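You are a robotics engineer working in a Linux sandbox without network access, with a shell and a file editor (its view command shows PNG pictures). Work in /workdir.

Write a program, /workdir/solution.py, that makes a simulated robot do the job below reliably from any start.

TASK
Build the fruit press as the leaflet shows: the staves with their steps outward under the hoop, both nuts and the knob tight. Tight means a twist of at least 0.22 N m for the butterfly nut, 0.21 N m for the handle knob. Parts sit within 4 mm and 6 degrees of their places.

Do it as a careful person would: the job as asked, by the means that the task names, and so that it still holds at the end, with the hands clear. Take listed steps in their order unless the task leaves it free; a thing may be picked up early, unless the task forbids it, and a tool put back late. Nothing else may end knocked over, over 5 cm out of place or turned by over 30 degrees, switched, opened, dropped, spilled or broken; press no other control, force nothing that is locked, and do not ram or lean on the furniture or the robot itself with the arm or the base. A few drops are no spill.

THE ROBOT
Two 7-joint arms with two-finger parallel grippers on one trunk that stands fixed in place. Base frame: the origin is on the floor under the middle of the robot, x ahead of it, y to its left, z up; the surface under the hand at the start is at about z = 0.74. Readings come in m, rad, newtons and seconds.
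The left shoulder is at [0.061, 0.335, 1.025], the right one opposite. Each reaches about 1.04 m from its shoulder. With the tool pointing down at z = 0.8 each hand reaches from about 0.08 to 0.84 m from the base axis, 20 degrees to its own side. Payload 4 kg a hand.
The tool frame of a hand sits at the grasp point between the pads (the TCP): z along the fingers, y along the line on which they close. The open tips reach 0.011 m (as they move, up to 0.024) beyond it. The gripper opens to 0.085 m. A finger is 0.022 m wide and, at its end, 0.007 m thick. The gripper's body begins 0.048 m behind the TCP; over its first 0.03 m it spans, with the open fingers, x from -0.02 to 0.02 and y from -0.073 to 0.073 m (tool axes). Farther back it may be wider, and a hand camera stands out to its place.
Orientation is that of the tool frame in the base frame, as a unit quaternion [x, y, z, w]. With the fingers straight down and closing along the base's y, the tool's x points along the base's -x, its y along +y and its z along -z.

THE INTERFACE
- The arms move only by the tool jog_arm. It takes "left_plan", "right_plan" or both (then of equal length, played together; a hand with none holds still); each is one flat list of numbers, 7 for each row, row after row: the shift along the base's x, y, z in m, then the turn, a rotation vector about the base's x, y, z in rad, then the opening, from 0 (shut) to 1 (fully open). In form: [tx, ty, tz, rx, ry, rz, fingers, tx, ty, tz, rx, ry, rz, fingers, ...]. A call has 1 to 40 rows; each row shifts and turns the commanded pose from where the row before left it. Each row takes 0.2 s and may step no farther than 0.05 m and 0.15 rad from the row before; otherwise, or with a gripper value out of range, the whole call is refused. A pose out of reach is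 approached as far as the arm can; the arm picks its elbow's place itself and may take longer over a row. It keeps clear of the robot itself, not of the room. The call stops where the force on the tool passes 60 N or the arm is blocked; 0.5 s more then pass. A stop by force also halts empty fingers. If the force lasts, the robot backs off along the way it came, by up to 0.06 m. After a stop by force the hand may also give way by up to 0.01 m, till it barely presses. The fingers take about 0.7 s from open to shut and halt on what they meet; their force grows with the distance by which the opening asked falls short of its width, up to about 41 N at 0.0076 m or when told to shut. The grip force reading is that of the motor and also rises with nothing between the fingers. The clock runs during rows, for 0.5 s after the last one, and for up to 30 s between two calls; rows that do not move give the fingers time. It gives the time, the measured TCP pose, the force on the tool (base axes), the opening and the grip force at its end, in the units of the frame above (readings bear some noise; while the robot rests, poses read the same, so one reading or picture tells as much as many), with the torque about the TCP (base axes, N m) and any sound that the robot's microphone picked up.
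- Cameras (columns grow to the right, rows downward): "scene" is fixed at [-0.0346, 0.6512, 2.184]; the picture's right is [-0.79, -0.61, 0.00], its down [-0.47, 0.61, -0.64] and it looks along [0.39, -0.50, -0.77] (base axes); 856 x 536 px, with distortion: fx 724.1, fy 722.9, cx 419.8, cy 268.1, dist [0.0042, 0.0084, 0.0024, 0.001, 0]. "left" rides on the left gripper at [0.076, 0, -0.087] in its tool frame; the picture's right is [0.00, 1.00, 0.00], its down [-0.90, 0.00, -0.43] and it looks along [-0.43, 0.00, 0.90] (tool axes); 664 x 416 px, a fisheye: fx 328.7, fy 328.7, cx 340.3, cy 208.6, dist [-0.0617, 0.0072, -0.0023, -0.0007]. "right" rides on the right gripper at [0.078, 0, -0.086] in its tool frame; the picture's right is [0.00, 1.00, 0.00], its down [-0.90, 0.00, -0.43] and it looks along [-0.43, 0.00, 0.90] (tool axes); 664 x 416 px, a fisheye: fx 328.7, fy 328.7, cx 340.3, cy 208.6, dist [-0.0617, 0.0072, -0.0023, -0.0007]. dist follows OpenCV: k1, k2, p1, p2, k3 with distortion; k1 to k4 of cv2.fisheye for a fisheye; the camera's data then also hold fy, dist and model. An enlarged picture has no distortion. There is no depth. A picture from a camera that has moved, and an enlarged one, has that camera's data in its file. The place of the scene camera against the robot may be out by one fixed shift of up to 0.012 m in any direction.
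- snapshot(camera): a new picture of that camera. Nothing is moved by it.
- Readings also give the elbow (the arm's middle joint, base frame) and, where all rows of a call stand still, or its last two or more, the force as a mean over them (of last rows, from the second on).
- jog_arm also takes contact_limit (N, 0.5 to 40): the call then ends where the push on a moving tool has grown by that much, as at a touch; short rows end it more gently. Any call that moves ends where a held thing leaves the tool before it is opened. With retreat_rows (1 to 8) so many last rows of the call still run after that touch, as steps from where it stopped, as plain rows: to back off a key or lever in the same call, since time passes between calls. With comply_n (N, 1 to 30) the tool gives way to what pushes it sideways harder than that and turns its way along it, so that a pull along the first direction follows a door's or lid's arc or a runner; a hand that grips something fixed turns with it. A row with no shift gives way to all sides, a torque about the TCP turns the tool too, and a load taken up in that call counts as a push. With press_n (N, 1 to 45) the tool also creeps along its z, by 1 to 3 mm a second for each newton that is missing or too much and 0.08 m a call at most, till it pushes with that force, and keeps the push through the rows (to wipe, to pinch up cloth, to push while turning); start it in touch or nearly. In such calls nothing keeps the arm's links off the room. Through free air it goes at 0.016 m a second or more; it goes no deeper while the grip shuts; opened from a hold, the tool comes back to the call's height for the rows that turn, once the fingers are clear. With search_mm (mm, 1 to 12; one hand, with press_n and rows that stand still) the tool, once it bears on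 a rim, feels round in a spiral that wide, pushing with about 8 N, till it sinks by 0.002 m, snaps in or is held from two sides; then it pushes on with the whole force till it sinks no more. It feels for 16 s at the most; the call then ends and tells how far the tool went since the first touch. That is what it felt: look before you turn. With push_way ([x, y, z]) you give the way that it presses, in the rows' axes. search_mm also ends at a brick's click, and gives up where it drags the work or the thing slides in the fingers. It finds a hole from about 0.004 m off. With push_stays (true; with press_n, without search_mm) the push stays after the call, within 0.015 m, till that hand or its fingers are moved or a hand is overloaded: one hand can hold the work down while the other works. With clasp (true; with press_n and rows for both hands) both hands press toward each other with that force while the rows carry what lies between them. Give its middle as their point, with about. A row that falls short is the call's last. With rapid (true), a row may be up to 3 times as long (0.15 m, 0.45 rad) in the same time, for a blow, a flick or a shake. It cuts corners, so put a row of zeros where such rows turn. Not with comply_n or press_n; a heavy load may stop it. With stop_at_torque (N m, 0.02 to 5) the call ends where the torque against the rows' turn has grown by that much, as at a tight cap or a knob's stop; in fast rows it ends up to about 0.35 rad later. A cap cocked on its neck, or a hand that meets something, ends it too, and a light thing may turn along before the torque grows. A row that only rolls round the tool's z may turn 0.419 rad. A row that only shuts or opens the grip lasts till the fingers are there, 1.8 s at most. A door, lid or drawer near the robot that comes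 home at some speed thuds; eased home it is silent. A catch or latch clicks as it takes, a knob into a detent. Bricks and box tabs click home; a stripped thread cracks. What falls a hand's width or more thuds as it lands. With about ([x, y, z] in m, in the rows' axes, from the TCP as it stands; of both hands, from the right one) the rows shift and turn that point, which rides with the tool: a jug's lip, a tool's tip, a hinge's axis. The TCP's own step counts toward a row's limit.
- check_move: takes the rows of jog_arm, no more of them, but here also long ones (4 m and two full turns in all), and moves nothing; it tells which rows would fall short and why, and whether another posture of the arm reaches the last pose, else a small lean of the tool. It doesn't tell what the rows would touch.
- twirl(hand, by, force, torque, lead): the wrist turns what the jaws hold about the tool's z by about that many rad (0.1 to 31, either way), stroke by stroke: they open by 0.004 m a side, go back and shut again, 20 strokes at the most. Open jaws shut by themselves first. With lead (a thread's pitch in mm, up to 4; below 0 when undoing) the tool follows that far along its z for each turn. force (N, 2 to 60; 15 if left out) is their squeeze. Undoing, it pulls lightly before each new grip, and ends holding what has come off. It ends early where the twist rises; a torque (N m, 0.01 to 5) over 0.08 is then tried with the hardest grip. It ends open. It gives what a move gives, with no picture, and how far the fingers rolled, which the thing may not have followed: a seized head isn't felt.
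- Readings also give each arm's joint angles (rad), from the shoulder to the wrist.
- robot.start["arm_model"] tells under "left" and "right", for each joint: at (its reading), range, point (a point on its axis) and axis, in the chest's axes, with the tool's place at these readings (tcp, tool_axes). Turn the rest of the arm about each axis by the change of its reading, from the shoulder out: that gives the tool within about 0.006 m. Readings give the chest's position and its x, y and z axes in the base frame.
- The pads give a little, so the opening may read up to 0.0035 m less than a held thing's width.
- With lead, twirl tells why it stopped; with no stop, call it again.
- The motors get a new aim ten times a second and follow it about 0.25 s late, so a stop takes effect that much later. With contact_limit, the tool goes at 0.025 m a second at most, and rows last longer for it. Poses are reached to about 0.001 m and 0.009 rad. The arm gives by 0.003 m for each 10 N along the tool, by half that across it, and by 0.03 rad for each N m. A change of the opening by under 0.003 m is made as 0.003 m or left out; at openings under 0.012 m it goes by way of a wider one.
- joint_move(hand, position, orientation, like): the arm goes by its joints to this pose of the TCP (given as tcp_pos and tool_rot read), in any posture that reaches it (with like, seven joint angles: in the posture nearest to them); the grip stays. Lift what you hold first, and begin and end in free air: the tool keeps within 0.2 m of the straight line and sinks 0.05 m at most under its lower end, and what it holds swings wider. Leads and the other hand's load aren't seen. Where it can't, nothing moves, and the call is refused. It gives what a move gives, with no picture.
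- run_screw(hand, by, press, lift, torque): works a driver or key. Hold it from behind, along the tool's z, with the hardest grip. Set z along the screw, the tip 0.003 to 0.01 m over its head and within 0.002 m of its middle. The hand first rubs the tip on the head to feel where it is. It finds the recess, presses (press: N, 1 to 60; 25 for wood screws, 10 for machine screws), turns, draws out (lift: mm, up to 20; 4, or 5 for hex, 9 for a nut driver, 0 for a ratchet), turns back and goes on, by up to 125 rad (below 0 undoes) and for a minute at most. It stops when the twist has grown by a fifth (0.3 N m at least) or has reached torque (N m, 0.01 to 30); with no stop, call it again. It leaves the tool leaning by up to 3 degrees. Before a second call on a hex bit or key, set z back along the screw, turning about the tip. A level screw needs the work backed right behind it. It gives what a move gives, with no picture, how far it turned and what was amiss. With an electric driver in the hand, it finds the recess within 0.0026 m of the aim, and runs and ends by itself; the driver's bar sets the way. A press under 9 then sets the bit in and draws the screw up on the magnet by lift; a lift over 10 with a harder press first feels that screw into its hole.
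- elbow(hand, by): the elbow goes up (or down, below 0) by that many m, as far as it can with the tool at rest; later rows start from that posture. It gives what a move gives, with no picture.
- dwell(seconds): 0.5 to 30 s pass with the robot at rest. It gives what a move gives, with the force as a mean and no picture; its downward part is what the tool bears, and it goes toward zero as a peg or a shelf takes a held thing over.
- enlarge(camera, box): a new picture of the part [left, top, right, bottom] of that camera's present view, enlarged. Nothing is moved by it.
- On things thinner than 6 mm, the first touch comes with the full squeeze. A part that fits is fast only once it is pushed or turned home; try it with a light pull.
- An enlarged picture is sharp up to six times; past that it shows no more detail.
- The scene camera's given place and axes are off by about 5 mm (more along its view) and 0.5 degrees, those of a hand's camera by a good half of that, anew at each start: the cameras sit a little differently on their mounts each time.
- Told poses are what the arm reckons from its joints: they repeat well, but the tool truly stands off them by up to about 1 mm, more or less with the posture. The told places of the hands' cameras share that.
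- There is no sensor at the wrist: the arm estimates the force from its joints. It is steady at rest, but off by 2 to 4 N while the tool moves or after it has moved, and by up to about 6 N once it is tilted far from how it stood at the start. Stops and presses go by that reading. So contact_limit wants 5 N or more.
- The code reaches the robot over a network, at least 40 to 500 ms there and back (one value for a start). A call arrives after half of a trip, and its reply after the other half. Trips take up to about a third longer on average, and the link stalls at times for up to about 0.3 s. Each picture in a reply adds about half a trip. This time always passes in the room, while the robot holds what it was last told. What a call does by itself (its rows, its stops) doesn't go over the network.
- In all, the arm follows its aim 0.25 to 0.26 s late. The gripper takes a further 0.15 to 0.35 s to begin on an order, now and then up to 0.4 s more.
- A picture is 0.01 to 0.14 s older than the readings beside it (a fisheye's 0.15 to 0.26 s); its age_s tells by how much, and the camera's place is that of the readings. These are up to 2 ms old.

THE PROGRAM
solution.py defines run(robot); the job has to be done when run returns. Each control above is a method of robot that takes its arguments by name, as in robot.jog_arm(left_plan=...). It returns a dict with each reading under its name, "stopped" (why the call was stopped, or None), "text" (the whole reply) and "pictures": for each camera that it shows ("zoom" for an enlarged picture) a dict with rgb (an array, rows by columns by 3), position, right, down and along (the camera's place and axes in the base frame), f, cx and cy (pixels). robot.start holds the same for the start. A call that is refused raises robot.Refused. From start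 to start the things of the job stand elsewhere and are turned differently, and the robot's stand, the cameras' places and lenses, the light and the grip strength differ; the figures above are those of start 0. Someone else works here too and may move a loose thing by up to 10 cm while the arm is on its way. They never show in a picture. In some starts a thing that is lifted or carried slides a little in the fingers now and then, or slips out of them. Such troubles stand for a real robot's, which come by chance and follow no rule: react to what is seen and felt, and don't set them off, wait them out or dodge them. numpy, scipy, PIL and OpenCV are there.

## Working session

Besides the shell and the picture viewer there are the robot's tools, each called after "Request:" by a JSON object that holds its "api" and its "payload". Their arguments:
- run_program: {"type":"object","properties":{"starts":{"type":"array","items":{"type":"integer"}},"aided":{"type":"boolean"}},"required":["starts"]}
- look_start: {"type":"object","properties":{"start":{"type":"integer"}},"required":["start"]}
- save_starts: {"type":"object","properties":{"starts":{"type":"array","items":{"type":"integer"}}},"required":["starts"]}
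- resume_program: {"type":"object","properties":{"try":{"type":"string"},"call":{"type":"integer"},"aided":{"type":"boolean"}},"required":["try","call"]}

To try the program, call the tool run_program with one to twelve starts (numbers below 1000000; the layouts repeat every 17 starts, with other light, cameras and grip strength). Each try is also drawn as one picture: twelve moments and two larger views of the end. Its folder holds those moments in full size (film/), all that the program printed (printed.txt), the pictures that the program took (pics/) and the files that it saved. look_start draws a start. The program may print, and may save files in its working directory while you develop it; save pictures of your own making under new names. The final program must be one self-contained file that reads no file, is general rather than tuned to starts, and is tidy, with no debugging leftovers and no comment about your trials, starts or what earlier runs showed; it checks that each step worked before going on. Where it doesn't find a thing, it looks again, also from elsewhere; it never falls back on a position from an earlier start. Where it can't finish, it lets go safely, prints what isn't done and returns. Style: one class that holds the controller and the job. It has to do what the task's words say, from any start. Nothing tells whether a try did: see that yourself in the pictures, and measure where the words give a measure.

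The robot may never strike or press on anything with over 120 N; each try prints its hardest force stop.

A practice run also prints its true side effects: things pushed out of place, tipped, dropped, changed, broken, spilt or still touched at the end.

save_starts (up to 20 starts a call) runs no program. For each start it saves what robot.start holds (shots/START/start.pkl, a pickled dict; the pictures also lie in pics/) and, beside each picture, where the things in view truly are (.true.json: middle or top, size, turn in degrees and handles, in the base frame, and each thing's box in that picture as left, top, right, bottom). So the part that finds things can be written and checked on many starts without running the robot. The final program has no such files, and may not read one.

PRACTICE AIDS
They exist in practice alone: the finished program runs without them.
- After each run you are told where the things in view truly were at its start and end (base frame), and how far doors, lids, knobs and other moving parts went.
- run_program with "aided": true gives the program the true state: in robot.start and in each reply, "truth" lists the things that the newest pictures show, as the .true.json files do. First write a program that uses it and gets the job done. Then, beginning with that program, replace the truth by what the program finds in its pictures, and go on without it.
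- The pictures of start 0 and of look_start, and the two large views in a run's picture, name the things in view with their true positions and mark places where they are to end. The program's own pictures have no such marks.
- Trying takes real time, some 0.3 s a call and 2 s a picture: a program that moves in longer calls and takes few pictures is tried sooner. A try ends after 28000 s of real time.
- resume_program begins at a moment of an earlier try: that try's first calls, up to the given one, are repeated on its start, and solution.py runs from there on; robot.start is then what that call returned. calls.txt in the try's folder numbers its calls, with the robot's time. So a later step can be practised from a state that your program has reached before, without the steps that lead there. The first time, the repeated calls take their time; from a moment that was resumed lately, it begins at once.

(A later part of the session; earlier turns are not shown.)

```bash
cd /workdir; sed -n 1,420p src/d_builder.py
```

```text
# ---------------------------------------------------------------- the controller and the job

class PressBuilder:
    """Keeps track of every thing on the table, and assembles the press with both arms.

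    A thing has a place relative to its parent: a hand, another thing, or the base frame (None).
    A setback raises RuntimeError; the step is then tried again after a new survey.
    """

    PARK = {hand: pose(0.42, 0.48 * SIDE[hand], 1.08, rz=90 * DEG * SIDE[hand]) @ DOWN for hand in HANDS}
    LOOKOUTS = ({"left": ((0.48, 0.05, 1.08), (0.6, 0.27, 1.05), (0.45, 0.47, 1.08)),
                 "right": ((0.48, -0.1, 1.08), (0.6, -0.33, 1.05), (0.45, -0.5, 1.08))},
                {"left": ((0.61, 0.1, 1.03), (0.42, 0.25, 1.06), (0.6, 0.42, 1.05)),
                 "right": ((0.61, -0.14, 1.03), (0.42, -0.3, 1.06), (0.6, -0.48, 1.05))})
    ATTEMPTS = 8
    GAP = 18 * MM
    LIFT = 18 * MM

    def __init__(self, robot):
        self.robot = robot
        self.reading, self.tool = {}, {}
        self.note(robot.start)
        self.opening = {hand: 1.0 for hand in HANDS}
        self.mount = {hand: NOMINAL_MOUNT for hand in HANDS}
        self.lens = {hand: robot.start["pictures"][hand] for hand in HANDS}
        self.table_edge = self.tabletop = None
        self.random = np.random.default_rng(0)
        self.surveys = 0
        self.unsettled = False
        self.things = {}
        for name in ("leaflet", "basin", "beam", "rack 1", "rack 2", "hoop", "handle", "nut 1", "nut 2", "knob"):
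            self.add(name)
        for k in range(10):
            self.add(f"stave {k + 1}", f"rack {k // 5 + 1}", RACK_SLOTS[k % 5])

    # ------------------------------------------------------------ what is where

    def add(self, name, parent=None, place=None):
        kind = name.split()[0]
        self.things[name] = Record(name=name, kind=kind, shape=SHAPES[kind], parent=parent, place=place,
                                   grasp=None, seat=None, fast=False, haunts=[], views=[], misses=[])

    def where(self, thing):
        """The thing's pose in the base frame, or None while it is lost."""
        if thing.parent is None or thing.place is None:
            return thing.place
        parent = self.tool[thing.parent] if thing.parent in HANDS else self.where(self.things[thing.parent])
        return None if parent is None else parent @ thing.place

    def children(self, name):
        return [thing for thing in self.things.values() if thing.parent == name]

    def held(self, hand):
        return next(iter(self.children(hand)), None)

    def group(self, thing):
        return [thing] + self.children(thing.name)

    def bodies(self, things):
        return [(thing.shape, self.where(thing)) for thing in things if self.where(thing) is not None]

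    def others(self, things):
        names = [thing.name for thing in things if thing is not None]
        return [thing for thing in self.things.values() if thing.name not in names]

    def missing(self):
        return [thing.name for thing in self.things.values() if self.where(thing) is None]

    def bulk(self, things):
        """Points that outline the things, in the base frame."""
        return np.vstack([np.zeros((0, 3))] + [apply(place, shape.bulk) for shape, place in self.bodies(things)])

    def lose(self, thing, why):
        """Forgets where a thing is, and reports the setback."""
        thing.haunts, thing.views, thing.misses = thing.haunts[:2] + [self.where(thing)], [], []
        thing.parent = thing.place = thing.seat = None
        raise RuntimeError(f"the {thing.name} {why}")

    def attach(self, thing, parent):
        place = self.where(thing)
        if parent is not None:
            place = inv(self.tool[parent] if parent in HANDS else self.where(self.things[parent])) @ place
        thing.parent, thing.place = parent, place

    # ------------------------------------------------------------ moving

    def note(self, reply):
        self.reading.update(reply)
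        for hand in HANDS:
            if hand + "_tcp_pos" in reply:
                self.tool[hand] = pose(*reply[hand + "_tcp_pos"], *Rotation.from_quat(reply[hand + "_tool_rot"]).as_rotvec())
        return reply

    def call(self, control, **arguments):
        try:
            return self.note(getattr(self.robot, control)(**arguments))
        except self.robot.Refused as refusal:
            raise RuntimeError(f"{control} was refused: {refusal}") from refusal

    def width(self, hand):
        return self.reading[hand + "_width"]

    def jog(self, hand, rows, **options):
        """Plays rows of shift and turn; returns why they were stopped, if they were."""
        for first in range(0, len(rows), 40):
            plan = [float(value) for row in rows[first:first + 40] for value in (*row, self.opening[hand])]
            stopped = self.call("jog_arm", **{hand + "_plan": plan}, **options)["stopped"]
            if stopped:
                return stopped
        return None

    def move(self, hand, *goals, pace=0.045, **options):
        """Goes through the goals; returns why it was stopped, if it was."""
        here, rows = self.tool[hand], []
        roll = -SIDE[hand] * self.reading[hand + "_joint angles"][6]
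        for goal in goals:
            for there in glide(hand, here, goal, roll, pace):
                rows.append(np.r_[there[:3, 3] - here[:3, 3], numbers(there @ inv(here))[3:]])
                here = there
            roll = 0.0
        return self.jog(hand, rows + [np.zeros(6)], **options)

    def go(self, hand, *goals, **options):
        """A move through free air, which has to arrive, and with what the hand holds."""
        for way in (goals, goals[-1:]):
            stopped = self.move(hand, *way, **options)
            self.check_hold(hand)
            if stopped:
                raise RuntimeError(f"the {hand} hand was stopped: {stopped}")
            miss = numbers(inv(goals[-1]) @ self.tool[hand])
            if norm(miss[:3]) < 0.008 and norm(miss[3:]) < 0.05:
                return
            if norm(miss[:3]) > 0.02 or norm(miss[3:]) > 0.1:
                break
        raise RuntimeError(f"the {hand} hand fell short")

    def set_width(self, hand, width):
        self.opening[hand] = min(1.0, width / FULL_WIDTH)
        self.jog(hand, [np.zeros(6)])

    def check_hold(self, hand):
        thing = self.held(hand)
        if thing is not None and self.width(hand) < max(0.5 * thing.grasp.width, thing.grasp.width - 0.012):
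            self.lose(thing, "left the fingers")

    def cruise_height(self, hand, tool):
        """The height of the TCP at which the hand, so turned, and its load pass over everything."""
        lowest = apply(tool, gripper_model(0.0).bulk)[:, 2].min()
        load = self.held(hand)
        if load is not None:
            lowest = min(lowest, apply(tool @ load.place, load.shape.bulk)[:, 2].min())
        standing = self.bulk(self.others([*map(self.held, HANDS), self.things["leaflet"]]))
        top = standing[:, 2].max(initial=TABLE + (0.225 if self.things["basin"].place is None else 0))
        return tool[2, 3] - lowest + top + 0.015

    def travel(self, hand, goal, width=None):
        """Goes up, over everything and down to the goal, with the other hand out of the way."""
        for other in HANDS:
            if other != hand and SIDE[other] * self.tool[other][1, 3] < 0.4:
                self.park(other)
        here = self.tool[hand]
        height = max(self.cruise_height(hand, here), self.cruise_height(hand, goal))
        if width is not None:
            self.go(hand, *ascent(hand, here, height))
            self.opening[hand] = min(1.0, width / FULL_WIDTH)
            here = self.tool[hand]
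        self.go(hand, *ascent(hand, here, height), *ascent(hand, goal, height)[::-1], goal)

    def park(self, hand):
        self.go(hand, *ascent(hand, self.tool[hand], self.cruise_height(hand, self.tool[hand])), self.PARK[hand])

    # ------------------------------------------------------------ seeing

    def picture(self, hand, points=None):
        """A view from the hand's camera: the whole of it, or enlarged on these points."""
        if points is None:
            picture = self.call("snapshot", camera=hand)["pictures"][hand]
        else:
            lens = self.lens[hand]
            wide = Record(camera=self.tool[hand] @ self.mount[hand], f=lens["f"], centre=(lens["cx"], lens["cy"]),
                          fisheye=lens["dist"][:4])
            size = np.array(lens["rgb"].shape[1::-1])
            pixels = np.clip(project(wide, points), 0, size)
            side = int(np.clip(np.ptp(pixels, axis=0).max() + 30, 110, size[1]))
            corner = np.clip((pixels.min(0) + pixels.max(0) - side) / 2, 0, size - side).astype(int)
            picture = self.call("enlarge", camera=hand, box=[*corner.tolist(), *(corner + side).tolist()])["pictures"]["zoom"]
        view = make_view(picture, self.mount[hand], self.width(hand))
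        self.tool[hand] = view.tool
        return view

    def calibrate(self, hand):
        """Learns how the camera sits on its mount from the open pads."""
        pads = pads_model()
        views = []
        for chosen, limits in ((pads.points, (0.007,) * 3 + (0.008,) * 3),
                               (pads.points[pads.points[:, 1] > 0], (0.002,) * 3 + (0.01,) * 3),
                               (pads.points[pads.points[:, 1] < 0], (0.002,) * 3 + (0.01,) * 3)):
            views.append(self.picture(hand, apply(self.tool[hand], chosen)))
            for view in views:
                view.camera = self.mount[hand]
            motion, agreement = fit_edges(views, [(pads, np.eye(4))], lambda view: [], self.mount[hand], limits)
            self.mount[hand] = inv(motion) @ self.mount[hand]
        if agreement < 0.6:
            raise RuntimeError(f"the {hand} camera could not be calibrated")

    def match(self, views, things, frame, limits):
        """Fits things, as one rigid group, to the views; the rest of the scene may hide parts of them."""
        rest = self.bodies(self.others(things))
        return fit_edges(views, self.bodies(things), lambda view: rest + [(gripper_model(view.width, False), view.tool)],
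                         frame, limits)

    def refit(self, views, thing, leeway):
        """Corrects the place of a loose thing, with what stands in it; returns how well the views agree."""
        leeway = min(leeway, thing.shape.radius / 2)
        turn = leeway / thing.shape.radius
        if stands(thing.place):
            frame = thing.place = pose(*thing.place[:2, 3], TABLE, rz=heading(thing.place[:3, 0]))
            limits = (leeway, 0.05 if thing.kind == "leaflet" else leeway, 0.002, 0.004, 0.004, turn)
        else:
            frame, limits = thing.place @ pose(*thing.shape.middle), (leeway,) * 3 + (turn,) * 3
        motion, agreement = self.match(views, self.group(thing), frame, limits)
        thing.place = motion @ thing.place
        return agreement

    def match_warily(self, view, thing, frame, narrow, wide):
        """Fits a thing within narrow limits; a fit within the wide ones is believed only if it is clearly better."""
        near, far = (self.match([view], [thing], frame, limits) for limits in (narrow, wide))
        return far if far[1] > near[1] + 0.12 else near

    def refit_held(self, view, thing):
        """Corrects the place of a thing between the pads, where it may have slid or swung."""
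        turn = 1 / max(thing.shape.radius, 0.02)
        motion, agreement = self.match_warily(view, thing, view.tool @ pose(z=0.014),
                                              (0.001, 0.0006, 0.001, 0.012, 0.001 * turn, 0.015),
                                              (0.004, 0.0006, 0.007, 0.012, 0.007 * turn, 0.015))
        thing.place = inv(view.tool) @ motion @ self.where(thing)
        return agreement

    def standing_matches(self, views, thing):
        """The likeliest (score, pose) of a lost thing, by its colour and outline, if it stands on the table."""
        colour, yaws = LOOKS[thing.kind]
        members = [(thing.shape, np.eye(4))]
        allowed = self.tabletop
        if thing.kind == "rack":
            members += [(child.shape, child.place) for child in self.children(thing.name)]
        if thing.kind == "leaflet":
            members = [(model([box(0, 14, -211, 211, 0, 6, "paper")]), np.eye(4))]
            allowed = allowed & (MAP_X > self.table_edge + 0.2)[:, None]
        maps = colour_maps(views, colour, self.bodies(self.things.values()))
        return [match for match in best_matches(maps, stencil(members), np.array(yaws) * DEG, allowed, 4) if match[0] > 0.2]

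    def search_standing(self, views, thing):
        """Seeks a lost thing all over the table, first by its colour and outline and then by its edges."""
        best, best_place = 0.85, None
        for likeness, thing.place in self.standing_matches(views, thing):
            agreement = self.refit(views, thing, 0.013)
            if agreement > 0.35 and likeness + agreement > best:
                best, best_place = likeness + agreement, thing.place
        thing.place = best_place

    def look_round(self, spot, radius):
        """Wide and enlarged views of a spot from three sides."""
        hand = min(HANDS, key=lambda hand: norm(spot - SHOULDER[hand]) + (self.held(hand) is not None))
        wide, close = [], []
        for turn in (-90 * DEG, 0, 90 * DEG):
            tool = pose(*spot, rz=heading(spot - SHOULDER[hand]) + turn) @ pose(0.05) @ DOWN
            self.travel(hand, drawn_in(hand, raised(tool, self.cruise_height(hand, tool) - tool[2, 3])))
            wide.append(add_maps(self.picture(hand)))
            close.append(self.picture(hand, spot + radius * grid((-1, 1), (-1, 1), (0,))))
        return wide, close

    def fallen_matches(self, views, thing, region):
        """The likeliest (score, pose) of a lost part in any attitude, within a region of the map."""
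        colour, known = LOOKS[thing.kind][0], self.bodies(self.things.values())
        blobs = np.argwhere((colour_maps(views, colour, known) > 0.6) & region)
        if len(blobs) < 10:
            return []
        seeds = np.column_stack((MAP_X[blobs[:, 1]], MAP_Y[blobs[:, 2]], TABLE + np.array(LEVELS)[blobs[:, 0]]))
        evidence = [colour_evidence(view, colour, known, self.tabletop) for view in views]
        return fit_outline(views, evidence, thing.shape, seeds, self.random)

    def search_anyhow(self, views, thing):
        """Seeks a part that may have been moved or have fallen, and looks closely at each likely spot."""
        shape = thing.shape
        likely = [place for _, place in self.standing_matches(views, thing)] + thing.haunts
        fallen = [place for _, place in self.fallen_matches(views, thing, self.tabletop)]
        leads = []
        for thing.place in likely + fallen:
            leads.append((self.refit(views, thing, 0.008), apply(thing.place, shape.middle)))
        for _ in range(3):
            thing.place = None
            if not leads:
                return
            spot = max(leads, key=lambda lead: lead[0])[1]
            leads = [lead for lead in leads if norm(lead[1] - spot) > 0.04]
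            wide, close = self.look_round(spot, shape.radius + 0.02)
            region = self.tabletop & (np.hypot(MAP_X[:, None] - spot[0], MAP_Y - spot[1]) < shape.radius + 0.02)
            places = [place for place in likely if norm(apply(place, shape.middle) - spot) < 0.04]
            for _, place in self.fallen_matches(wide, thing, region):
                places += likenesses(shape, place)
            fits = []
            for thing.place in places:
                if thing.place[2, 2] > 0 or thing.kind not in REVERSIBLE:
                    self.refit(close, thing, 0.008)
                    fits.append((self.refit(close, thing, 0.003), thing.place))
            agreement, thing.place = max(fits, key=lambda fit: fit[0], default=(0, None))
            self.debug("ANYHOW", thing.name, np.round(spot, 3), np.round(sorted(fit[0] for fit in fits)[::-1][:5], 2), thing.place is not None and np.round(numbers(thing.place), 3))
            if agreement > 0.55:
                thing.views = [] if stands(thing.place) else close[::2]
                return
        thing.place = None

    def find_tabletop(self, views):
        """Marks the cells of the map that lie on the table: beyond its edges the floor and the wall look warm."""
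        warmth = colour_maps(views, "warm", [])[0]
        ahead = warmth[:140, np.abs(MAP_Y) < 0.5].mean(1)
        self.table_edge = MAP_X[3 + np.argmax(ahead[:-6] - ahead[6:])]
        beyond = MAP_Y[warmth[(MAP_X > self.table_edge) & (MAP_X < 0.85)].mean(0) > 0.3]
        left, right = beyond[beyond > 0.49].min(initial=1), beyond[beyond < -0.57].max(initial=-1)
        self.tabletop = (MAP_X > self.table_edge + 0.004)[:, None] & (MAP_Y > right + 0.006) & (MAP_Y < left - 0.006)

    def survey(self):
        """Looks over the whole table, confirms what is known and seeks what is not; past a load, only the basin."""
        views = []
        for hand in sorted(HANDS, key=lambda hand: SIDE[hand] * self.tool[hand][1, 3]):
            if self.held(hand) is None:
                self.park(hand)
                self.opening[hand] = 1.0
            for spot in self.LOOKOUTS[self.surveys % 2][hand]:
                self.travel(hand, pose(*spot, rz=90 * DEG * SIDE[hand]) @ DOWN)
                views.append(add_maps(self.picture(hand)))
        self.surveys += 1
        if self.tabletop is None:
            self.find_tabletop(views)
        loose = self.children(None)
        if any(map(self.held, HANDS)):
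            loose = [self.things["basin"]]
        for thing in loose:
            if thing.place is not None and thing.kind != "leaflet" and self.refit(views, thing, 0.004) < 0.5:
                thing.haunts, thing.place = [thing.place], None
        for thing in loose:
            if thing.place is None and (self.surveys == 1 or thing.kind not in ENTRY):
                self.search_standing(views, thing)
        for thing in loose:
            if thing.place is None and thing.kind in ENTRY:
                self.search_anyhow(views, thing)

    def observe(self, hand, thing, points=None):
        """Measures a thing, with what stands in it, and what the hand holds, in one enlarged picture."""
        load = self.held(hand)
        view = self.picture(hand, self.bulk([thing]) if points is None else points)
        root = thing if thing.parent is None else self.things[thing.parent]
        if self.refit([view] + root.views, root, 0.006) < 0.33:
            self.lose(root, "is not where it was")
        if load is not None and self.refit_held(view, load) < 0.3:
            self.check_hold(hand)
            raise RuntimeError(f"the {load.name} sits askew in the fingers")
        return view

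    def check_in_rack(self, view, stave):
        """Makes sure that a stave stands in its slot of the rack, and which way its step faces."""
        agreements = []
        for _ in BOTH_ENDS:
            agreements.append(self.match([view], [stave], self.where(stave), (0.001,) * 3 + (0.01,) * 3)[1])
            stave.place = stave.place @ HALF_TURN
        if max(agreements) < 0.45:
            self.lose(stave, "is not in its rack")
        if agreements[1] > agreements[0] + 0.15:
            stave.place = stave.place @ HALF_TURN
            raise RuntimeError(f"the {stave.name} faces the other way")

    def check_in_seat(self, hand, thing):
        """Lifts the open hand and measures that the thing sits where it should."""
        self.go(hand, drawn_in(hand, raised(self.tool[hand], 0.04)), pace=0.02)
        view = self.observe(hand, thing)
        turns = np.full(3, 0.002 / max(thing.shape.radius, 0.05))
        motion, agreement = self.match_warily(view, thing, self.where(thing), (0.001, 0.001, 0.001, *turns),
                                              (0.002, 0.002, 0.01, *3 * turns))
        if agreement < 0.4:
            self.lose(thing, "is not in its seat")
        found = motion @ self.where(thing)
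        off = numbers(inv(self.where(thing)) @ found)
        if norm((*off[:2], max(off[2], 0))) > 3.2 * MM or norm(off[3:5]) > 5 * DEG:
            thing.parent, thing.place, thing.seat = None, found, None
            raise RuntimeError(f"the {thing.name} is not home")

    def follow_on_stud(self, hand, thing):
        """Measures how far a nut or the knob has turned on its stud, and how high it stands."""
        basin = self.things["basin"]
        view = self.picture(hand, apply(self.where(thing), 2 * thing.shape.bulk))
        frame = [part for part in self.group(basin) if part is not thing]
        basin.place = self.match([view], frame, basin.place, (0.003, 0.003, 0.001, 0.002, 0.002, 0.02))[0] @ basin.place
        expected, best = thing.place, 0.0
        for yaw in (0, 30, -30, 60, -60, 90) if thing.kind == "nut" else (0, 15):
            thing.place = expected @ pose(rz=yaw * DEG)
            motion, agreement = self.match([view], [thing], self.where(thing), (0.0005, 0.0005, 0.004, 0.01, 0.01, 0.4))
            if agreement > best:
                best, found = agreement, inv(basin.place) @ motion @ self.where(thing)
            if best > 0.75:
                break
        if best < 0.35:
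            self.lose(thing, "is not on its stud")
        thing.place = pose(*thing.seat[:2, 3], found[2, 3], rz=heading(found[:3, 0]))

    # ------------------------------------------------------------ planning

    @staticmethod
    def approachable(hand, tool, width, obstacles):
        """Whether the gripper, so far open, clears the table and the obstacle points on its way down to a pose."""
        gripper = gripper_model(round(width, 3))
        if apply(tool, gripper.bulk)[:, 2].min() < TABLE + 1 * MM:
            return False
        for step in [raised(tool, height) for height in (0, 0.01, 0.02, 0.035)] + ascent(hand, tool, 0.95):
            local = apply(inv(step), obstacles)
            local = local[((local > gripper.low - 0.01) & (local < gripper.high + 0.01)).all(1)]
            if distances(gripper, local).min(initial=1) < 2.5 * MM:
                return False
        return True

    def picks(self, thing, place=None, final=False):
```

```bash
cd /workdir; sed -n 421,900p src/d_builder.py
```

```text
        """Every (cost, hand, grasp) that can lift a thing: at a place, or where it is, but for those that failed there."""
        place, misses = (self.where(thing), thing.misses) if place is None else (place, [])
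        obstacles = np.vstack((self.bulk(self.others([thing])), apply(place, thing.shape.bulk)))
        found = []
        for hand, grip in itertools.product(HANDS, GRASPS[thing.kind]):
            if (grip.final or not final) and sum(alike(grip, miss) for miss in misses) < 2:
                tool = place @ grip.place
                cost = grip.cost + strain(hand, tool) + strain(hand, raised(tool, self.LIFT))
                in_sight = (tool @ NOMINAL_MOUNT)[2, 2] < -0.48
                if np.isfinite(cost) and in_sight and self.approachable(hand, tool, grip.width + self.GAP, obstacles):
                    found.append((cost, hand, grip))
        return found

    def route(self, thing, picks, goals, height):
        """The easiest pick that brings a thing down from a height onto one of the goals, or None."""
        obstacles = self.bulk(self.others([thing]))
        options = [Record(cost=cost + 2 * strain(hand, raised(goal @ grip.place, height)), hand=hand, grip=grip, index=k)
                   for cost, hand, grip in picks for k, goal in enumerate(goals)]
        for option in sorted(options, key=lambda option: option.cost):
            tool = goals[option.index] @ option.grip.place
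            if (np.isfinite(option.cost + strain(option.hand, tool))
                    and self.approachable(option.hand, tool, option.grip.width + 0.012, obstacles)):
                return option
        return None

    def route_to_seat(self, thing, seats, place=None):
        goals = [self.things["basin"].place @ seat for seat in seats]
        return self.route(thing, self.picks(thing, place, True), goals, ENTRY[thing.kind] + 0.008)

    def free_places(self, thing, attitudes, keep_clear):
        """For one spot of the table after another, the handiest first, the poses in which a thing has room there."""
        crowd = KDTree(np.vstack((self.bulk(self.others([thing])), keep_clear))[:, :2])
        spots = grid(np.arange(self.table_edge + 0.06, 0.69, 0.03), np.arange(-0.44, 0.43, 0.03))
        stretch = np.min([norm(spots - SHOULDER[hand][:2], axis=1) for hand in HANDS], axis=0)
        effort = norm(spots - self.where(thing)[:2, 3], axis=1) + 3 * np.maximum(np.abs(stretch - 0.52) - 0.06, 0)
        rests = [pose(*-apply(attitude, thing.shape.middle)[:2], TABLE - apply(attitude, thing.shape.points)[:, 2].min())
                 @ attitude for attitude in attitudes]
        for spot in spots[np.argsort(effort)]:
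            if crowd.query(spot)[0] > (0.08 if thing.kind == "stave" else 0.035):
                places = [pose(*spot, rz=yaw) @ rest for yaw in ANY_WAY[::2] for rest in rests]
                outlines = [apply(place, thing.shape.bulk)[:, :2] for place in places]
                yield [place for place, outline in zip(places, outlines)
                       if crowd.query(outline)[0].min() > 0.035 and outline[:, 0].min() > self.table_edge + 0.02]

    def route_aside(self, thing, picks, seats=None, keep_clear=np.zeros((0, 3))):
        """A pick and a free place that bring a thing on: upright if that can be, or else lying ready to be stood up."""
        def within_tilt(picks, attitudes):
            return [pick for pick in picks if any((attitude @ pick[2].place)[2, 2] < -0.55 for attitude in attitudes)]

        def leads_on(place):
            if not stands(place):
                return within_tilt(self.picks(thing, place), UPRIGHT)
            return self.route_to_seat(thing, seats, place) if seats else self.picks(thing, place, True)

        for attitudes in (UPRIGHT, LYING):
            fitting = within_tilt(picks, attitudes)
            for places in itertools.islice(self.free_places(thing, attitudes, keep_clear), 60 if fitting else 0):
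                while option := self.route(thing, fitting, places, self.LIFT):
                    option.place = places.pop(option.index)
                    if leads_on(option.place):
                        return option
        thing.misses = []
        raise RuntimeError(f"no way was found to move the {thing.name}")

    def basin_goal(self):
        """Where to draw the basin so that both arms can work on it, or None if it stands well enough."""
        basin = self.things["basin"]

        def overreach(shift):
            centre, *posts = apply(basin.place, [(x * MM, 0, 0) for x in (0, POST, -POST)])[:, :2] + shift
            reaches = [norm(centre - SHOULDER["left"][:2]) - 0.615, norm(centre - SHOULDER["right"][:2]) - 0.63,
                       *(norm(post - SHOULDER["right"][:2]) - 0.66 for post in posts)]
            return np.maximum(reaches, 0) @ (2, 1, 0.5, 0.5)

        if overreach(0) < 0.02:
            return None
        outline = apply(basin.place, basin.shape.bulk[::5])
        tall = outline[:, 2] > TABLE + 0.06
        racks = [self.things["rack 1"], self.things["rack 2"]]
        fixed = KDTree(self.bulk(racks + [self.things["leaflet"]])[:, :2])
        staves = KDTree(self.bulk([thing for rack in racks for thing in self.group(rack)])[:, :2])
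        shifts = grid(np.arange(-0.3, 0.101, 0.01), np.arange(-0.2, 0.301, 0.01))
        costs = norm(shifts, axis=1) + 5 * np.array([overreach(shift) for shift in shifts])
        best, best_cost = None, 5 * overreach(0) - 0.03
        for k in np.argsort(costs):
            if costs[k] >= best_cost:
                break
            goal, moved = pose(*shifts[k]) @ basin.place, outline[:, :2] + shifts[k]
            if (goal[0, 3] > self.table_edge + 0.114 and fixed.query(moved)[0].min() > 0.02
                    and staves.query(moved[tall])[0].min() > 0.08
                    and fixed.query(self.sweep(goal)[:, :2])[0].min() > 0.008):
                cost = costs[k] + 0.04 * len(self.in_the_way(goal))
                if cost < best_cost:
                    best, best_cost = goal, cost
        return best

    def sweep(self, goal):
        """Points that the basin passes over on its way to a goal."""
        basin = self.things["basin"]
        outline = apply(basin.place, basin.shape.bulk[basin.shape.bulk[:, 2] < 0.026][::2])
        return np.vstack([outline + share * (goal - basin.place)[:3, 3] for share in np.linspace(0.1, 1, 10)])

    def in_the_way(self, goal):
        """The loose parts that the basin would brush on its way to a goal, or would hem in there."""
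        passed = KDTree(self.sweep(goal)[:, :2])
        final = KDTree(apply(goal, SHAPES["basin"].bulk)[:, :2])
        outlines = [(thing, self.bulk([thing])[:, :2]) for thing in self.children(None)
                    if thing.kind in ENTRY and thing.place is not None]
        return [thing for thing, outline in outlines
                if passed.query(outline)[0].min() < 0.012 or final.query(outline)[0].min() < 0.025]

    # ------------------------------------------------------------ handling

    def take(self, hand, thing, grip):
        """Comes down on a thing, measuring it on the way, and shuts the fingers on it."""
        width = grip.width + self.GAP
        target = self.where(thing) @ grip.place
        thing.misses.append(grip)
        self.travel(hand, ascent(hand, target, self.cruise_height(hand, target))[-1], width)
        view = self.observe(hand, thing)
        if thing.parent is not None:
            self.check_in_rack(view, thing)
        for height in [0.035] if target[2, 3] > 0.83 else [0.1, 0.035]:
            self.go(hand, drawn_in(hand, raised(self.where(thing) @ grip.place, height)), pace=0.03)
            self.observe(hand, thing)
        target = self.where(thing) @ grip.place
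        self.go(hand, drawn_in(hand, raised(target, 0.025)), target, contact_limit=12)
        self.set_width(hand, 0)
        if abs(self.width(hand) - grip.width + 1.5 * MM) > 3.5 * MM:
            self.set_width(hand, width)
            raise RuntimeError(f"the fingers missed the {thing.name}")
        x, _, z, _, turn, _ = numbers(inv(self.tool[hand]) @ target)
        thing.haunts, thing.views, thing.misses = [self.where(thing)], [], []
        thing.parent, thing.place, thing.grasp = hand, pose(x, 0, z, ry=turn) @ inv(grip.place), grip

    def pick_up(self, hand, thing, grip):
        self.take(hand, thing, grip)
        self.go(hand, raised(self.tool[hand], self.LIFT), pace=0.02)

    def release(self, hand, parent):
        thing = self.held(hand)
        self.attach(thing, parent)
        self.set_width(hand, thing.grasp.width + 0.012)

    def lower(self, hand, distance, force):
        """Goes straight down, by this distance at most, till the tool meets that force."""
        self.move(hand, raised(self.tool[hand], -distance), pace=0.004, contact_limit=force)
        self.check_hold(hand)

    def set_down(self, hand, thing, place):
        """Stands the held thing on the table and looks that it has stayed there."""
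        self.travel(hand, raised(place, 0.03) @ inv(thing.place))
        self.refit_held(self.picture(hand, self.bulk([thing])), thing)
        self.go(hand, raised(place, 0.012) @ inv(thing.place), contact_limit=12)
        self.lower(hand, 0.024, 6)
        self.release(hand, None)
        thing.place = pose(*(thing.place - place)[:2, 3]) @ place
        self.go(hand, drawn_in(hand, raised(self.tool[hand], 0.04)), pace=0.02)
        self.observe(hand, thing)

    def set_aside(self, thing, **needs):
        option = self.route_aside(thing, self.picks(thing), **needs)
        self.pick_up(option.hand, thing, option.grip)
        self.set_down(option.hand, thing, option.place)

    def draw_basin(self, goal):
        """Clears the way and slides the basin along the table, held by the side that leads."""
        basin = self.things["basin"]
        for thing in self.in_the_way(goal):
            self.set_aside(thing, keep_clear=self.sweep(goal))
        way = unit((goal - basin.place)[:3, 3])
        picks = [(cost - 6 * unit(basin.place[:3, :3] @ (grip.place[:3, 3] * (1, 1, 0))) @ way, hand, grip)
                 for cost, hand, grip in self.picks(basin)]
        option = self.route(basin, picks, [goal], self.LIFT)
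        if option is None:
            raise RuntimeError("no way was found to move the basin")
        hand = option.hand
        self.take(hand, basin, option.grip)
        target = pose(*(goal - self.where(basin))[:2, 3]) @ self.tool[hand]
        try:
            if not self.move(hand, target, pace=0.012):
                self.jog(hand, [np.r_[(self.tool[hand] - target)[:3, 3], 0, 0, 0]])
        finally:
            if basin.parent == hand:
                self.release(hand, None)
        self.go(hand, *ascent(hand, self.tool[hand], self.cruise_height(hand, self.tool[hand])))
        self.refit([self.picture(hand)], basin, 0.03)
        self.observe(hand, basin)

    def align(self, hand, thing, seat):
        """Brings the held thing to just above its entry, by pictures that show it together with its seat."""
        basin = self.things["basin"]

        def above(height):
            return raised(basin.place @ seat, ENTRY[thing.kind] + height) @ inv(thing.place)

        def error():
            return numbers(inv(above(0.003) @ thing.place) @ self.where(thing))

        def look():
            near = self.bulk(self.group(basin))
            near = near[norm(near - (basin.place @ seat)[:3, 3], axis=1) < thing.shape.radius + 0.02]
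            self.observe(hand, basin, np.vstack((self.bulk([thing]), near)))

        if norm(error()[:3]) > 0.02:
            self.travel(hand, ascent(hand, above(0.03), self.cruise_height(hand, above(0)))[-1])
            look()
            self.go(hand, *ascent(hand, above(0.012), self.tool[hand][2, 3])[::-1], above(0.012), pace=0.03)
        for _ in range(3):
            look()
            off = error()
            self.debug("align", np.round(off * 1000, 1))
            self.go(hand, above(0.003))
            if norm(off[:2]) < 1.5 * MM and norm(off[3:]) * thing.shape.radius < 1.5 * MM:
                break
        for _ in range(2):
            off = (above(0.003) @ thing.place - self.where(thing))[:2, 3]
            if norm(off) > 0.5 * MM:
                self.go(hand, pose(*0.8 * off) @ self.tool[hand])

    def gap(self, thing, seat):
        """How far a thing stands above its seat."""
        return self.where(thing)[2, 3] - (self.things["basin"].place @ seat)[2, 3]

    def lower_beam(self, hand, beam, seat, nudge):
        """Rests the beam on its studs, swings it about the one in sight till the hidden hole catches, and lowers it."""
        resting = raised(self.tool[hand], ENTRY["beam"] - 0.0055 - self.gap(beam, seat))
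        holes = apply(self.where(beam), [(POST * MM, 0, 0), (-POST * MM, 0, 0)])
        pivot = max(holes, key=lambda hole: hole @ resting[:3, 0])
        self.move(hand, *(pose(*pivot, rz=nudge + swing) @ pose(*-pivot) @ resting
                          for swing in (0, 0.018, -0.018, 0.008, -0.006, 0)), pace=0.001)
        self.check_hold(hand)
        self.debug("rest", round(self.gap(beam, seat) * 1000, 1))
        if self.gap(beam, seat) < ENTRY["beam"] - 0.0025:
            self.lower(hand, self.gap(beam, seat) + 0.006, 11)
        if 0.002 < self.gap(beam, seat) < 0.02:
            self.lower(hand, self.gap(beam, seat) + 0.006, 16)

    def back_out(self, hand, thing, seat):
        """Lifts a thing that did not go in clear of its seat; if it has wedged, it is first turned level."""
        clear = raised(self.tool[hand], ENTRY[thing.kind] + 0.012 - self.gap(thing, seat))
        if self.move(hand, clear, contact_limit=16):
            self.refit_held(self.picture(hand, self.bulk([thing])), thing)
            self.go(hand, raised(self.things["basin"].place @ seat, self.gap(thing, seat)) @ inv(thing.place), pace=0.002)
            self.go(hand, raised(self.tool[hand], ENTRY[thing.kind] + 0.012 - self.gap(thing, seat)), pace=0.004)
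        self.check_hold(hand)

    def insert(self, hand, thing, seat):
        """Sets the held thing into its seat, or onto the start of its thread; feels for the way in if need be."""
        engaged, force = (THREAD_LENGTH + 0.0025, 8) if thing.kind in THREADED else (0.006, 14)
        thing.haunts.append(raised(self.things["basin"].place @ seat, THREAD_LENGTH * (thing.kind in THREADED)))
        for nudge in (0, 0.013, -0.013):
            self.align(hand, thing, seat)
            if thing.kind == "beam":
                self.lower_beam(hand, thing, seat, nudge)
            else:
                self.lower(hand, self.gap(thing, seat) + 0.006, force)
                if self.gap(thing, seat) > engaged:
                    self.debug("gap", thing.name, round(self.gap(thing, seat) * 1000, 1))
                    self.jog(hand, [np.zeros(6)] * 3, press_n=force, search_mm=5, push_way=[0, 0, -1])
                    self.check_hold(hand)
            self.debug("gap", thing.name, round(self.gap(thing, seat) * 1000, 1))
            if self.gap(thing, seat) < engaged:
                self.release(hand, "basin")
                thing.seat = seat
                thing.place = raised(seat, THREAD_LENGTH if thing.kind in THREADED else 0)
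                return
            self.back_out(hand, thing, seat)
        raise RuntimeError(f"the {thing.name} did not go in")

    def regrip(self, hand, thing, grips):
        """Winds the open hand back round a nut or the knob on its stud, and shuts it there."""
        grip = min(grips, key=lambda grip: abs(roll_of(hand, self.where(thing) @ grip.place) - 1.0))
        target = self.where(thing) @ grip.place
        target = pose(*target[:3, 3], rz=heading(target[:3, 0])) @ DOWN
        self.go(hand, raised(target, max(0.0, self.tool[hand][2, 3] - target[2, 3])), target)
        self.set_width(hand, 0)
        return grip

    def tighten(self, hand, thing):
        """Turns a nut or the knob down its stud, till it has come tight and a fresh grip hardly turns it further."""
        basin = self.things["basin"]
        wide = 2 * thing.shape.high[0] + self.GAP
        stops, slips, firm = 0, 0, False
        for _ in range(20):
            self.set_width(hand, wide)
            self.follow_on_stud(hand, thing)
            gap = self.gap(thing, thing.seat)
            self.debug("stud gap", round(gap * 1000, 1), stops, slips, "yaw", round(heading(thing.place[:3, 0]), 3))
            if firm and gap < 2 * MM:
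                return
            by_hub = thing.kind == "nut" and gap < 3 * PITCH
            grip = self.regrip(hand, thing, HUB_GRASPS if by_hub else [grip for grip in GRASPS[thing.kind] if grip.final])
            try:
                reply = self.call("twirl", hand=hand, by=3.1 if by_hub or gap < PITCH else 4 * np.pi, force=15,
                                  torque=TWIST if slips < 4 else TWIST_WHEN_SLIPPING, lead=PITCH / MM)
            finally:
                self.opening[hand] = wide / FULL_WIDTH
            stopped = "torque" in (reply["stopped"] or "")
            firm = stopped and stops > 0 and reply["fingers rolled"] < 1.2
            stops += stopped
            slips += not stopped and gap < PITCH
            turned = inv(basin.place) @ self.tool[hand] @ inv(grip.place)
            thing.place = pose(*thing.seat[:2, 3], max(turned[2, 3], thing.seat[2, 3]), rz=heading(turned[:3, 0]))
        raise RuntimeError(f"the {thing.name} did not come tight")

    # ------------------------------------------------------------ the job

    def open_seats(self, seats):
        taken = [thing.seat[:3, 3] for thing in self.children("basin") if thing.fast]
        return [seat for seat in seats if all(norm(seat[:3, 3] - place) > 0.005 for place in taken)]

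    def prepare(self):
        for hand in sorted(HANDS, key=lambda hand: SIDE[hand] * self.tool[hand][1, 3]):
            self.park(hand)
        for hand in HANDS:
            self.calibrate(hand)
        self.survey()
        if self.missing() and self.surveys < 3:
            raise RuntimeError(f"not found: {', '.join(self.missing())}")
        return True

    def place_basin(self):
        """One move that brings the basin nearer; tells whether none was needed."""
        if self.things["basin"].place is None:
            raise RuntimeError("the basin was not found")
        goal = self.basin_goal()
        if goal is not None:
            self.draw_basin(goal)
        return goal is None

    def advance(self, kind, seats):
        """One move toward having another part of this kind in one of the seats; tells whether it now is."""
        if not self.place_basin():
            return False
        parts = [thing for thing in self.things.values()
                 if thing.kind == kind and not thing.fast and self.where(thing) is not None]
        if not parts:
            raise RuntimeError(f"no {kind} was found")
        thing = next((thing for thing in parts if thing.seat is not None), None)
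        if thing is None:
            routes = [(self.route_to_seat(thing, seats), thing) for thing in parts]
            option, thing = max(routes, key=lambda route: route[0].cost - 10 * len(route[1].misses) if route[0] else -np.inf)
            if option is None:
                self.set_aside(max(parts, key=lambda thing: len(self.picks(thing))), seats=seats)
                return False
            hand = option.hand
            self.debug("FIT", thing.name, hand, round(option.cost, 2))
            self.pick_up(hand, thing, option.grip)
            self.insert(hand, thing, seats[option.index])
        else:
            hand = self.return_to(thing)
        if kind in THREADED:
            self.tighten(hand, thing)
        self.check_in_seat(hand, thing)
        thing.fast = True
        return True

    def return_to(self, thing):
        """Brings the hand that suits it back round a part that is in its seat; returns that hand."""
        option = self.route(thing, self.picks(thing, self.where(thing), True), [self.where(thing)], 0)
        if option is None:
            raise RuntimeError(f"the {thing.name} is out of reach")
        target = self.where(thing) @ option.grip.place
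        self.travel(option.hand, raised(target, 0.03), option.grip.width + self.GAP)
        self.go(option.hand, target, contact_limit=12)
        return option.hand

    def recover(self):
        """Sets down what a hand still holds, and looks over the table anew."""
        for hand in HANDS:
            self.jog(hand, [np.zeros(6)])
            self.check_hold(hand)
            if thing := self.held(hand):
                self.survey()
                self.set_down(hand, thing, self.route_aside(thing, [(0, hand, thing.grasp)]).place)
        self.survey()
        if self.missing():
            self.survey()
        self.unsettled = False

    def persist(self, action, *arguments):
        """Repeats an action till it reports success, and recovers from its setbacks; tells whether it did."""
        for _ in range(self.ATTEMPTS):
            try:
                if self.unsettled:
                    self.recover()
                if action(*arguments):
                    return True
            except RuntimeError as setback:
                self.debug("SETBACK", setback)
                print(f"Setback: {setback}.")
                self.unsettled = self.surveys > 0
        return False

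    def withdraw(self):
        """Lets go of anything still held, as low as it will go, and takes both hands away."""
        for hand in sorted(HANDS, key=lambda hand: SIDE[hand] * self.tool[hand][1, 3]):
            if self.held(hand) is not None:
                self.lower(hand, self.tool[hand][2, 3] - TABLE, 6)
                self.release(hand, None)
            self.park(hand)
        return True

    def run(self):
        steps = list(STEPS)
        if self.persist(self.prepare) and self.persist(self.place_basin):
            while steps:
                _, kind, seats = steps[0]
                if not self.open_seats(seats):
                    steps.pop(0)
                elif not self.persist(self.advance, kind, self.open_seats(seats)):
                    break
        self.unsettled = False
        self.persist(self.withdraw)
        print(f"Not done: {', '.join(title for title, _, _ in steps)}." if steps else "The press is built.")


def run(robot):
    PressBuilder(robot).run()
```

```bash
cd /workdir; cat dev/debug.py dev/drop.py dev/sim.py dev/rep.sh; ls runs/031_start12 | head -20; grep -n "SETBACK\|FIT\|ANYHOW\|DROP" runs/031_start12/log.txt | head -60
```

```text
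# ======================================================================== dev only
import pickle, traceback, time as _time
_Base = PressBuilder
def _log(*a):
    with open("log.txt", "a") as f: print(*a, file=f)
class PressBuilder(_Base):
    n = 0; calls = 0; SAVE = True
    def debug(self, *a): _log("   ", *a)
    def call(self, control, **k):
        t0 = _time.time(); r = _Base.call(self, control, **k); self.calls += 1; self.spent = getattr(self, 'spent', {}); self.spent[control] = round(self.spent.get(control, 0) + _time.time() - t0, 1)
        if control not in ("enlarge", "snapshot"):
            h = k.get("hand") or ("left" if "left_plan" in k else "right")
            o = {a: b for a, b in k.items() if not a.endswith("_plan") and a != "hand"}
            _log(f"#{self.calls} t{r['time']:.0f} {control[:5]} {h[0]} n{len(k.get(h + '_plan', [])) // 7}", o or "", r[h + "_tcp_pos"], "F", r[h + "_contact_force"], *(["M", r[h + "_moment"]] if getattr(self, "moments", 0) else []), "w", r[h + "_width"], "q7", r[h + "_joint angles"][6], "el", round(r[h + "_elbow"][2], 2), ("STOP " + r["stopped"].replace("the force on the tool changed by as much as", "limit")[8:90]) if r["stopped"] else "")
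            if control != "jog_arm" or "search_mm" in k: _log("      TEXT", " | ".join(l for l in r["text"].split("\n") if not l.startswith(("left_", "right_", "chest", "time"))))
        else: self._pic = list(r["pictures"].values())[-1] if control == "snapshot" else r["pictures"]["zoom"]
        self.last = r
        try:
            st = {a: b for a, b in self.__dict__.items() if a in ("opening", "mount", "table_edge", "surveys")}; st["tabletop"] = None
            st["things"] = {n: {a: b for a, b in t.__dict__.items() if a not in ("shape", "views")} for n, t in self.things.items()}
            self.states = getattr(self, "states", {}); self.states[self.calls] = pickle.dumps(st)
        except Exception as e: _log("state", e)
        return r
    def picture(self, hand, points=None):
        v = _Base.picture(self, hand, points); self.n += 1; v.n = self.n; v.rgb = self._pic["rgb"]; v.im = None
        d = {a: b for a, b in self._pic.items() if a != "rgb"}; d.update(width=v.width, mount=self.mount[hand], hand=hand, call=self.calls, things={n: (t.parent, t.place, self.where(t)) for n, t in self.things.items()})
        pickle.dump(d, open(f"v{v.n:03d}.pkl", "wb")); cv2.imwrite(f"v{v.n:03d}.jpg", v.rgb[:, :, ::-1], [1, 95])
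        return v
    def match(self, views, things, frame, limits, *a, **k):
        m, ag = _Base.match(self, views, things, frame, limits, *a, **k)
        if views[0].fisheye is None and not getattr(self, "quiet", 0):
            for v in views[:1]:
                if v.im is None: v.im = np.ascontiguousarray(v.rgb[:, :, ::-1])
                pts = visible_edges(v, [(s, m @ p) for s, p in self.bodies(things)], self.bodies(self.others(things)) + [(gripper_model(v.width, False), v.tool)])[0]
                for u in project(v, pts): cv2.circle(v.im, tuple(np.round(u * 16).astype(int)), 12, (255, 255, 0) if things[0].parent else (0, 255, 0), -1, cv2.LINE_AA, 4)
                cv2.imwrite(f"o{v.n:03d}.jpg", v.im, [1, 88])
            _log(f"    v{v.n} fit {things[0].name}+{len(things) - 1} ag {ag:.2f} n {len(pts)} d", np.round(numbers(inv(frame) @ m @ frame) * 1000, 1))
        return m, ag
    def survey(self, *a, **k):
        _Base.survey(self, *a, **k)
        _log("SURVEY edge", round(self.table_edge, 3), {t.name: None if t.place is None else np.round(numbers(t.place), 3)[[0, 1, 5]].tolist() for t in self.children(None)})
    def search_anyhow(self, views, thing):
        self.quiet = 1; t0 = _time.time(); _log("SEARCH", thing.name, "views", views[0].n, views[-1].n)
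        try: _Base.search_anyhow(self, views, thing)
        finally: self.quiet = 0; _log("  took", round(_time.time() - t0))
    def restore(self, path, call):
        st = pickle.loads(pickle.load(open(path, "rb"))[call]); th = st.pop("things"); self.__dict__.update(st)
        for n, d in th.items(): self.things[n].__dict__.update(d)
def run(robot):
    np.set_printoptions(suppress=True, linewidth=200)
    for h in HANDS:
        if h not in robot.start['pictures']: robot.start['pictures'][h] = robot.snapshot(camera=h)['pictures'][h]
    b = PressBuilder(robot); t0 = _time.time()
    try: MAIN(b)
    except Exception: _log(traceback.format_exc()); print(traceback.format_exc()[-100:])
    _log("real", round(_time.time() - t0), getattr(b, "spent", "")); pickle.dump(getattr(b, "states", {}), open("states.pkl", "wb"))
def MAIN(b): b.run()
def MAIN(b):
    """drops chosen parts on purpose during the carry; builds only part of the press"""
    rnd = np.random.default_rng(int(abs(b.reading["left_joint angles"][0] * 1e3 + b.robot.start["pictures"]["left"]["rgb"].sum()) % 1e6))
    b.tighten = lambda hand, thing: None
    orig = b.insert; count = {}
    def insert(hand, thing, seat):
        count[thing.kind] = count.get(thing.kind, 0) + 1
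        if count[thing.kind] in DROPS[thing.kind]:
            basin = b.things["basin"]; goal = raised(basin.place @ seat, ENTRY[thing.kind] + 0.03) @ inv(thing.place)
            here = b.tool[hand]; h = b.cruise_height(hand, here); u = rnd.random()
            if u < 0.4 or thing.kind == 'beam': b.go(hand, drawn_in(hand, raised(here, rnd.uniform(0.0, 0.1))))
            else:
                up = ascent(hand, here, h)[-1]; f = rnd.uniform(0.1, 0.85)
                b.go(hand, up, drawn_in(hand, pose(*f * (goal - up)[:2, 3]) @ up))
            _log("DROP", thing.name, round(u, 2), np.round(b.where(thing)[:3, 3], 3))
            b.set_width(hand, thing.grasp.width + 0.004); b.set_width(hand, 0); b.check_hold(hand)
        orig(hand, thing, seat)
    b.insert = insert
    b.run()
DROPS = {"stave": (2, 9), "hoop": (1,), "beam": (1,), "nut": (1,), "handle": (1,), "knob": (1,)}
from off import *
exec(open('/workdir/src/d_builder.py').read())
class Fake:
    class Refused(Exception): pass
    start=pickle.load(open('/workdir/shots/0/start.pkl','rb'))
class Dry(PressBuilder):
    out=''
    def debug(s,*a): pass
    def take(s,hand,thing,grip): s.tool[hand]=s.where(thing)@grip.place; thing.parent,thing.place,thing.grasp=hand,inv(grip.place),grip
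    def go(s,hand,*g,**k): s.tool[hand]=g[-1]
    def move(s,hand,*g,**k): s.tool[hand]=g[-1]
    def set_width(s,*a): pass
    def observe(s,*a): pass
    def refit(s,*a): pass
    def picture(s,*a): pass
    def tighten(s,*a): pass
    def check_in_seat(s,*a): pass
    def survey(s): pass
    def prepare(s): s.surveys=1; return True
    def jog(s,*a,**k): pass
    def withdraw(s): return True
    def set_down(s,hand,t,place): s.out+=f' [{t.name} {hand[0]} ->{np.round(place[:2,3],2)}]'; t.parent,t.place=None,place
    def draw_basin(s,goal):
        p=s.things['basin'].place; PressBuilder.draw_basin(s,goal); s.out+=f' <drag {np.round((goal-p)[:2,3],2)} L{norm(goal[:2,3]-SHOULDER["left"][:2]):.3f} R{norm(goal[:2,3]-SHOULDER["right"][:2]):.3f}>'
    def insert(s,hand,t,seat):
        s.out+=f' {t.kind[0]}{hand[0].upper()}{round(np.arccos(-t.grasp.place[2,2])/DEG) or ""}'; t.parent,t.place,t.seat='basin',seat,seat
def world(s,cls=Dry):
    b=cls(Fake()); T=truth(s); st=[]; k=0
    for t in T:
        y=t['yaw']*DEG; P=pose(*t['centre'][:2],TABLE,rz=y); n=t['name'].split()[-1]
        if n=='basin': b.things[n].place=P@pose(y=.0155)
        elif n=='stave': st.append(P)
        elif n=='nut': k+=1; b.things[f'nut {k}'].place=P
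        else: b.things[n].place=P
    for r in (1,2):
        mids=[P for P in st if sum(norm(Q[:3,3]-P[:3,3])<.075 and abs((inv(P)@Q)[1,3])<.006 for Q in st)==5]
        b.things[f'rack {r}'].place=mids[r-1]
    b.things['knob'].place=pose(.5,-.52,TABLE); b.things['leaflet'].place=pose(.86,0,TABLE)
    b.tabletop=None; b.table_edge=min(b.bulk(b.things.values())[:,0].min()-.02, EDGE.get(s,1))
    return b
EDGE={}
if __name__=='__main__':
  for s in map(int,sys.argv[1:]) if sys.argv[1:] else range(17):
    b=world(s); t0=time.time(); b.run()
    print(s,f'edge {b.table_edge:.2f}',b.out,round(time.time()-t0,1),flush=True)
#!/bin/bash
# compact report of runs
for d in /workdir/runs/$1_*; do echo "== $d $(tail -1 $d/log.txt)"; grep -E "SETBACK|Traceback|Error|TEXT|STOP" $d/log.txt | grep -v "limit was asked" | grep -v "fingers rolled: [0-9.]* | strokes: [0-9]*$" | cut -c1-200 | head -${2:-20}; grep -E "^    gap" $d/log.txt | awk '{printf "%s%s ", substr($2,1,1), $NF} END {print ""}'
python3 - $d <<'PY'
import sys,re,collections
m=collections.defaultdict(list)
for l in open(sys.argv[1]+'/log.txt'):
    x=re.match(r'    v(\d+) fit (\w+)[ \d]*\+(\d+) ag ([\d.]+)',l)
    if x: m[x[2]].append((float(x[4]),int(x[1])))
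print(' '.join(f"{k}:{sorted(v)[0][0]}(v{sorted(v)[0][1]})/{sorted(v)[len(v)//2][0]}" for k,v in m.items()))
PY
done
calls.txt
film
film.png
log.txt
o013.jpg
o014.jpg
o015.jpg
o017.jpg
o018.jpg
o019.jpg
o020.jpg
o021.jpg
o022.jpg
o023.jpg
o024.jpg
o025.jpg
o038.jpg
o039.jpg
o040.jpg
o041.jpg
26:    FIT stave 1 left 0.37
59:    FIT stave 6 left 0.43
71:DROP stave 6 0.43 [0.555 0.106 0.932]
74:    SETBACK the stave 6 left the fingers
89:    ANYHOW stave 6 [0.541 0.199 0.743] [0.66 0.54 0.5  0.42 0.36] [ 0.568  0.154  0.743  0.541 -1.91  -1.934]
92:    FIT stave 2 left 0.43
127:    FIT stave 7 left 0.47
157:    FIT stave 3 left 0.55
192:    FIT stave 10 left 0.61
222:    FIT stave 5 left 0.35
257:    FIT stave 9 left 0.46
286:    FIT stave 4 left 0.46
298:DROP stave 4 0.21 [0.65  0.382 0.773]
301:    SETBACK the stave 4 left the fingers
316:    ANYHOW stave 4 [0.649 0.383 0.794] [0.67 0.5  0.44 0.44 0.43] [ 0.648  0.384  0.745  0.006 -0.001  1.643]
319:    FIT stave 4 left 0.46
352:    FIT stave 8 left 0.57
382:    SETBACK no way was found to move the stave 6
431:    FIT stave 6 left 0.55
441:    SETBACK the left hand fell short
469:    FIT stave 6 left 0.32
479:    SETBACK the left hand fell short
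507:    FIT stave 6 left 0.32
517:    SETBACK the left hand fell short
545:    FIT stave 6 left 0.32
555:    SETBACK the left hand fell short
583:    FIT stave 6 left 0.32
593:    SETBACK the left hand fell short
```

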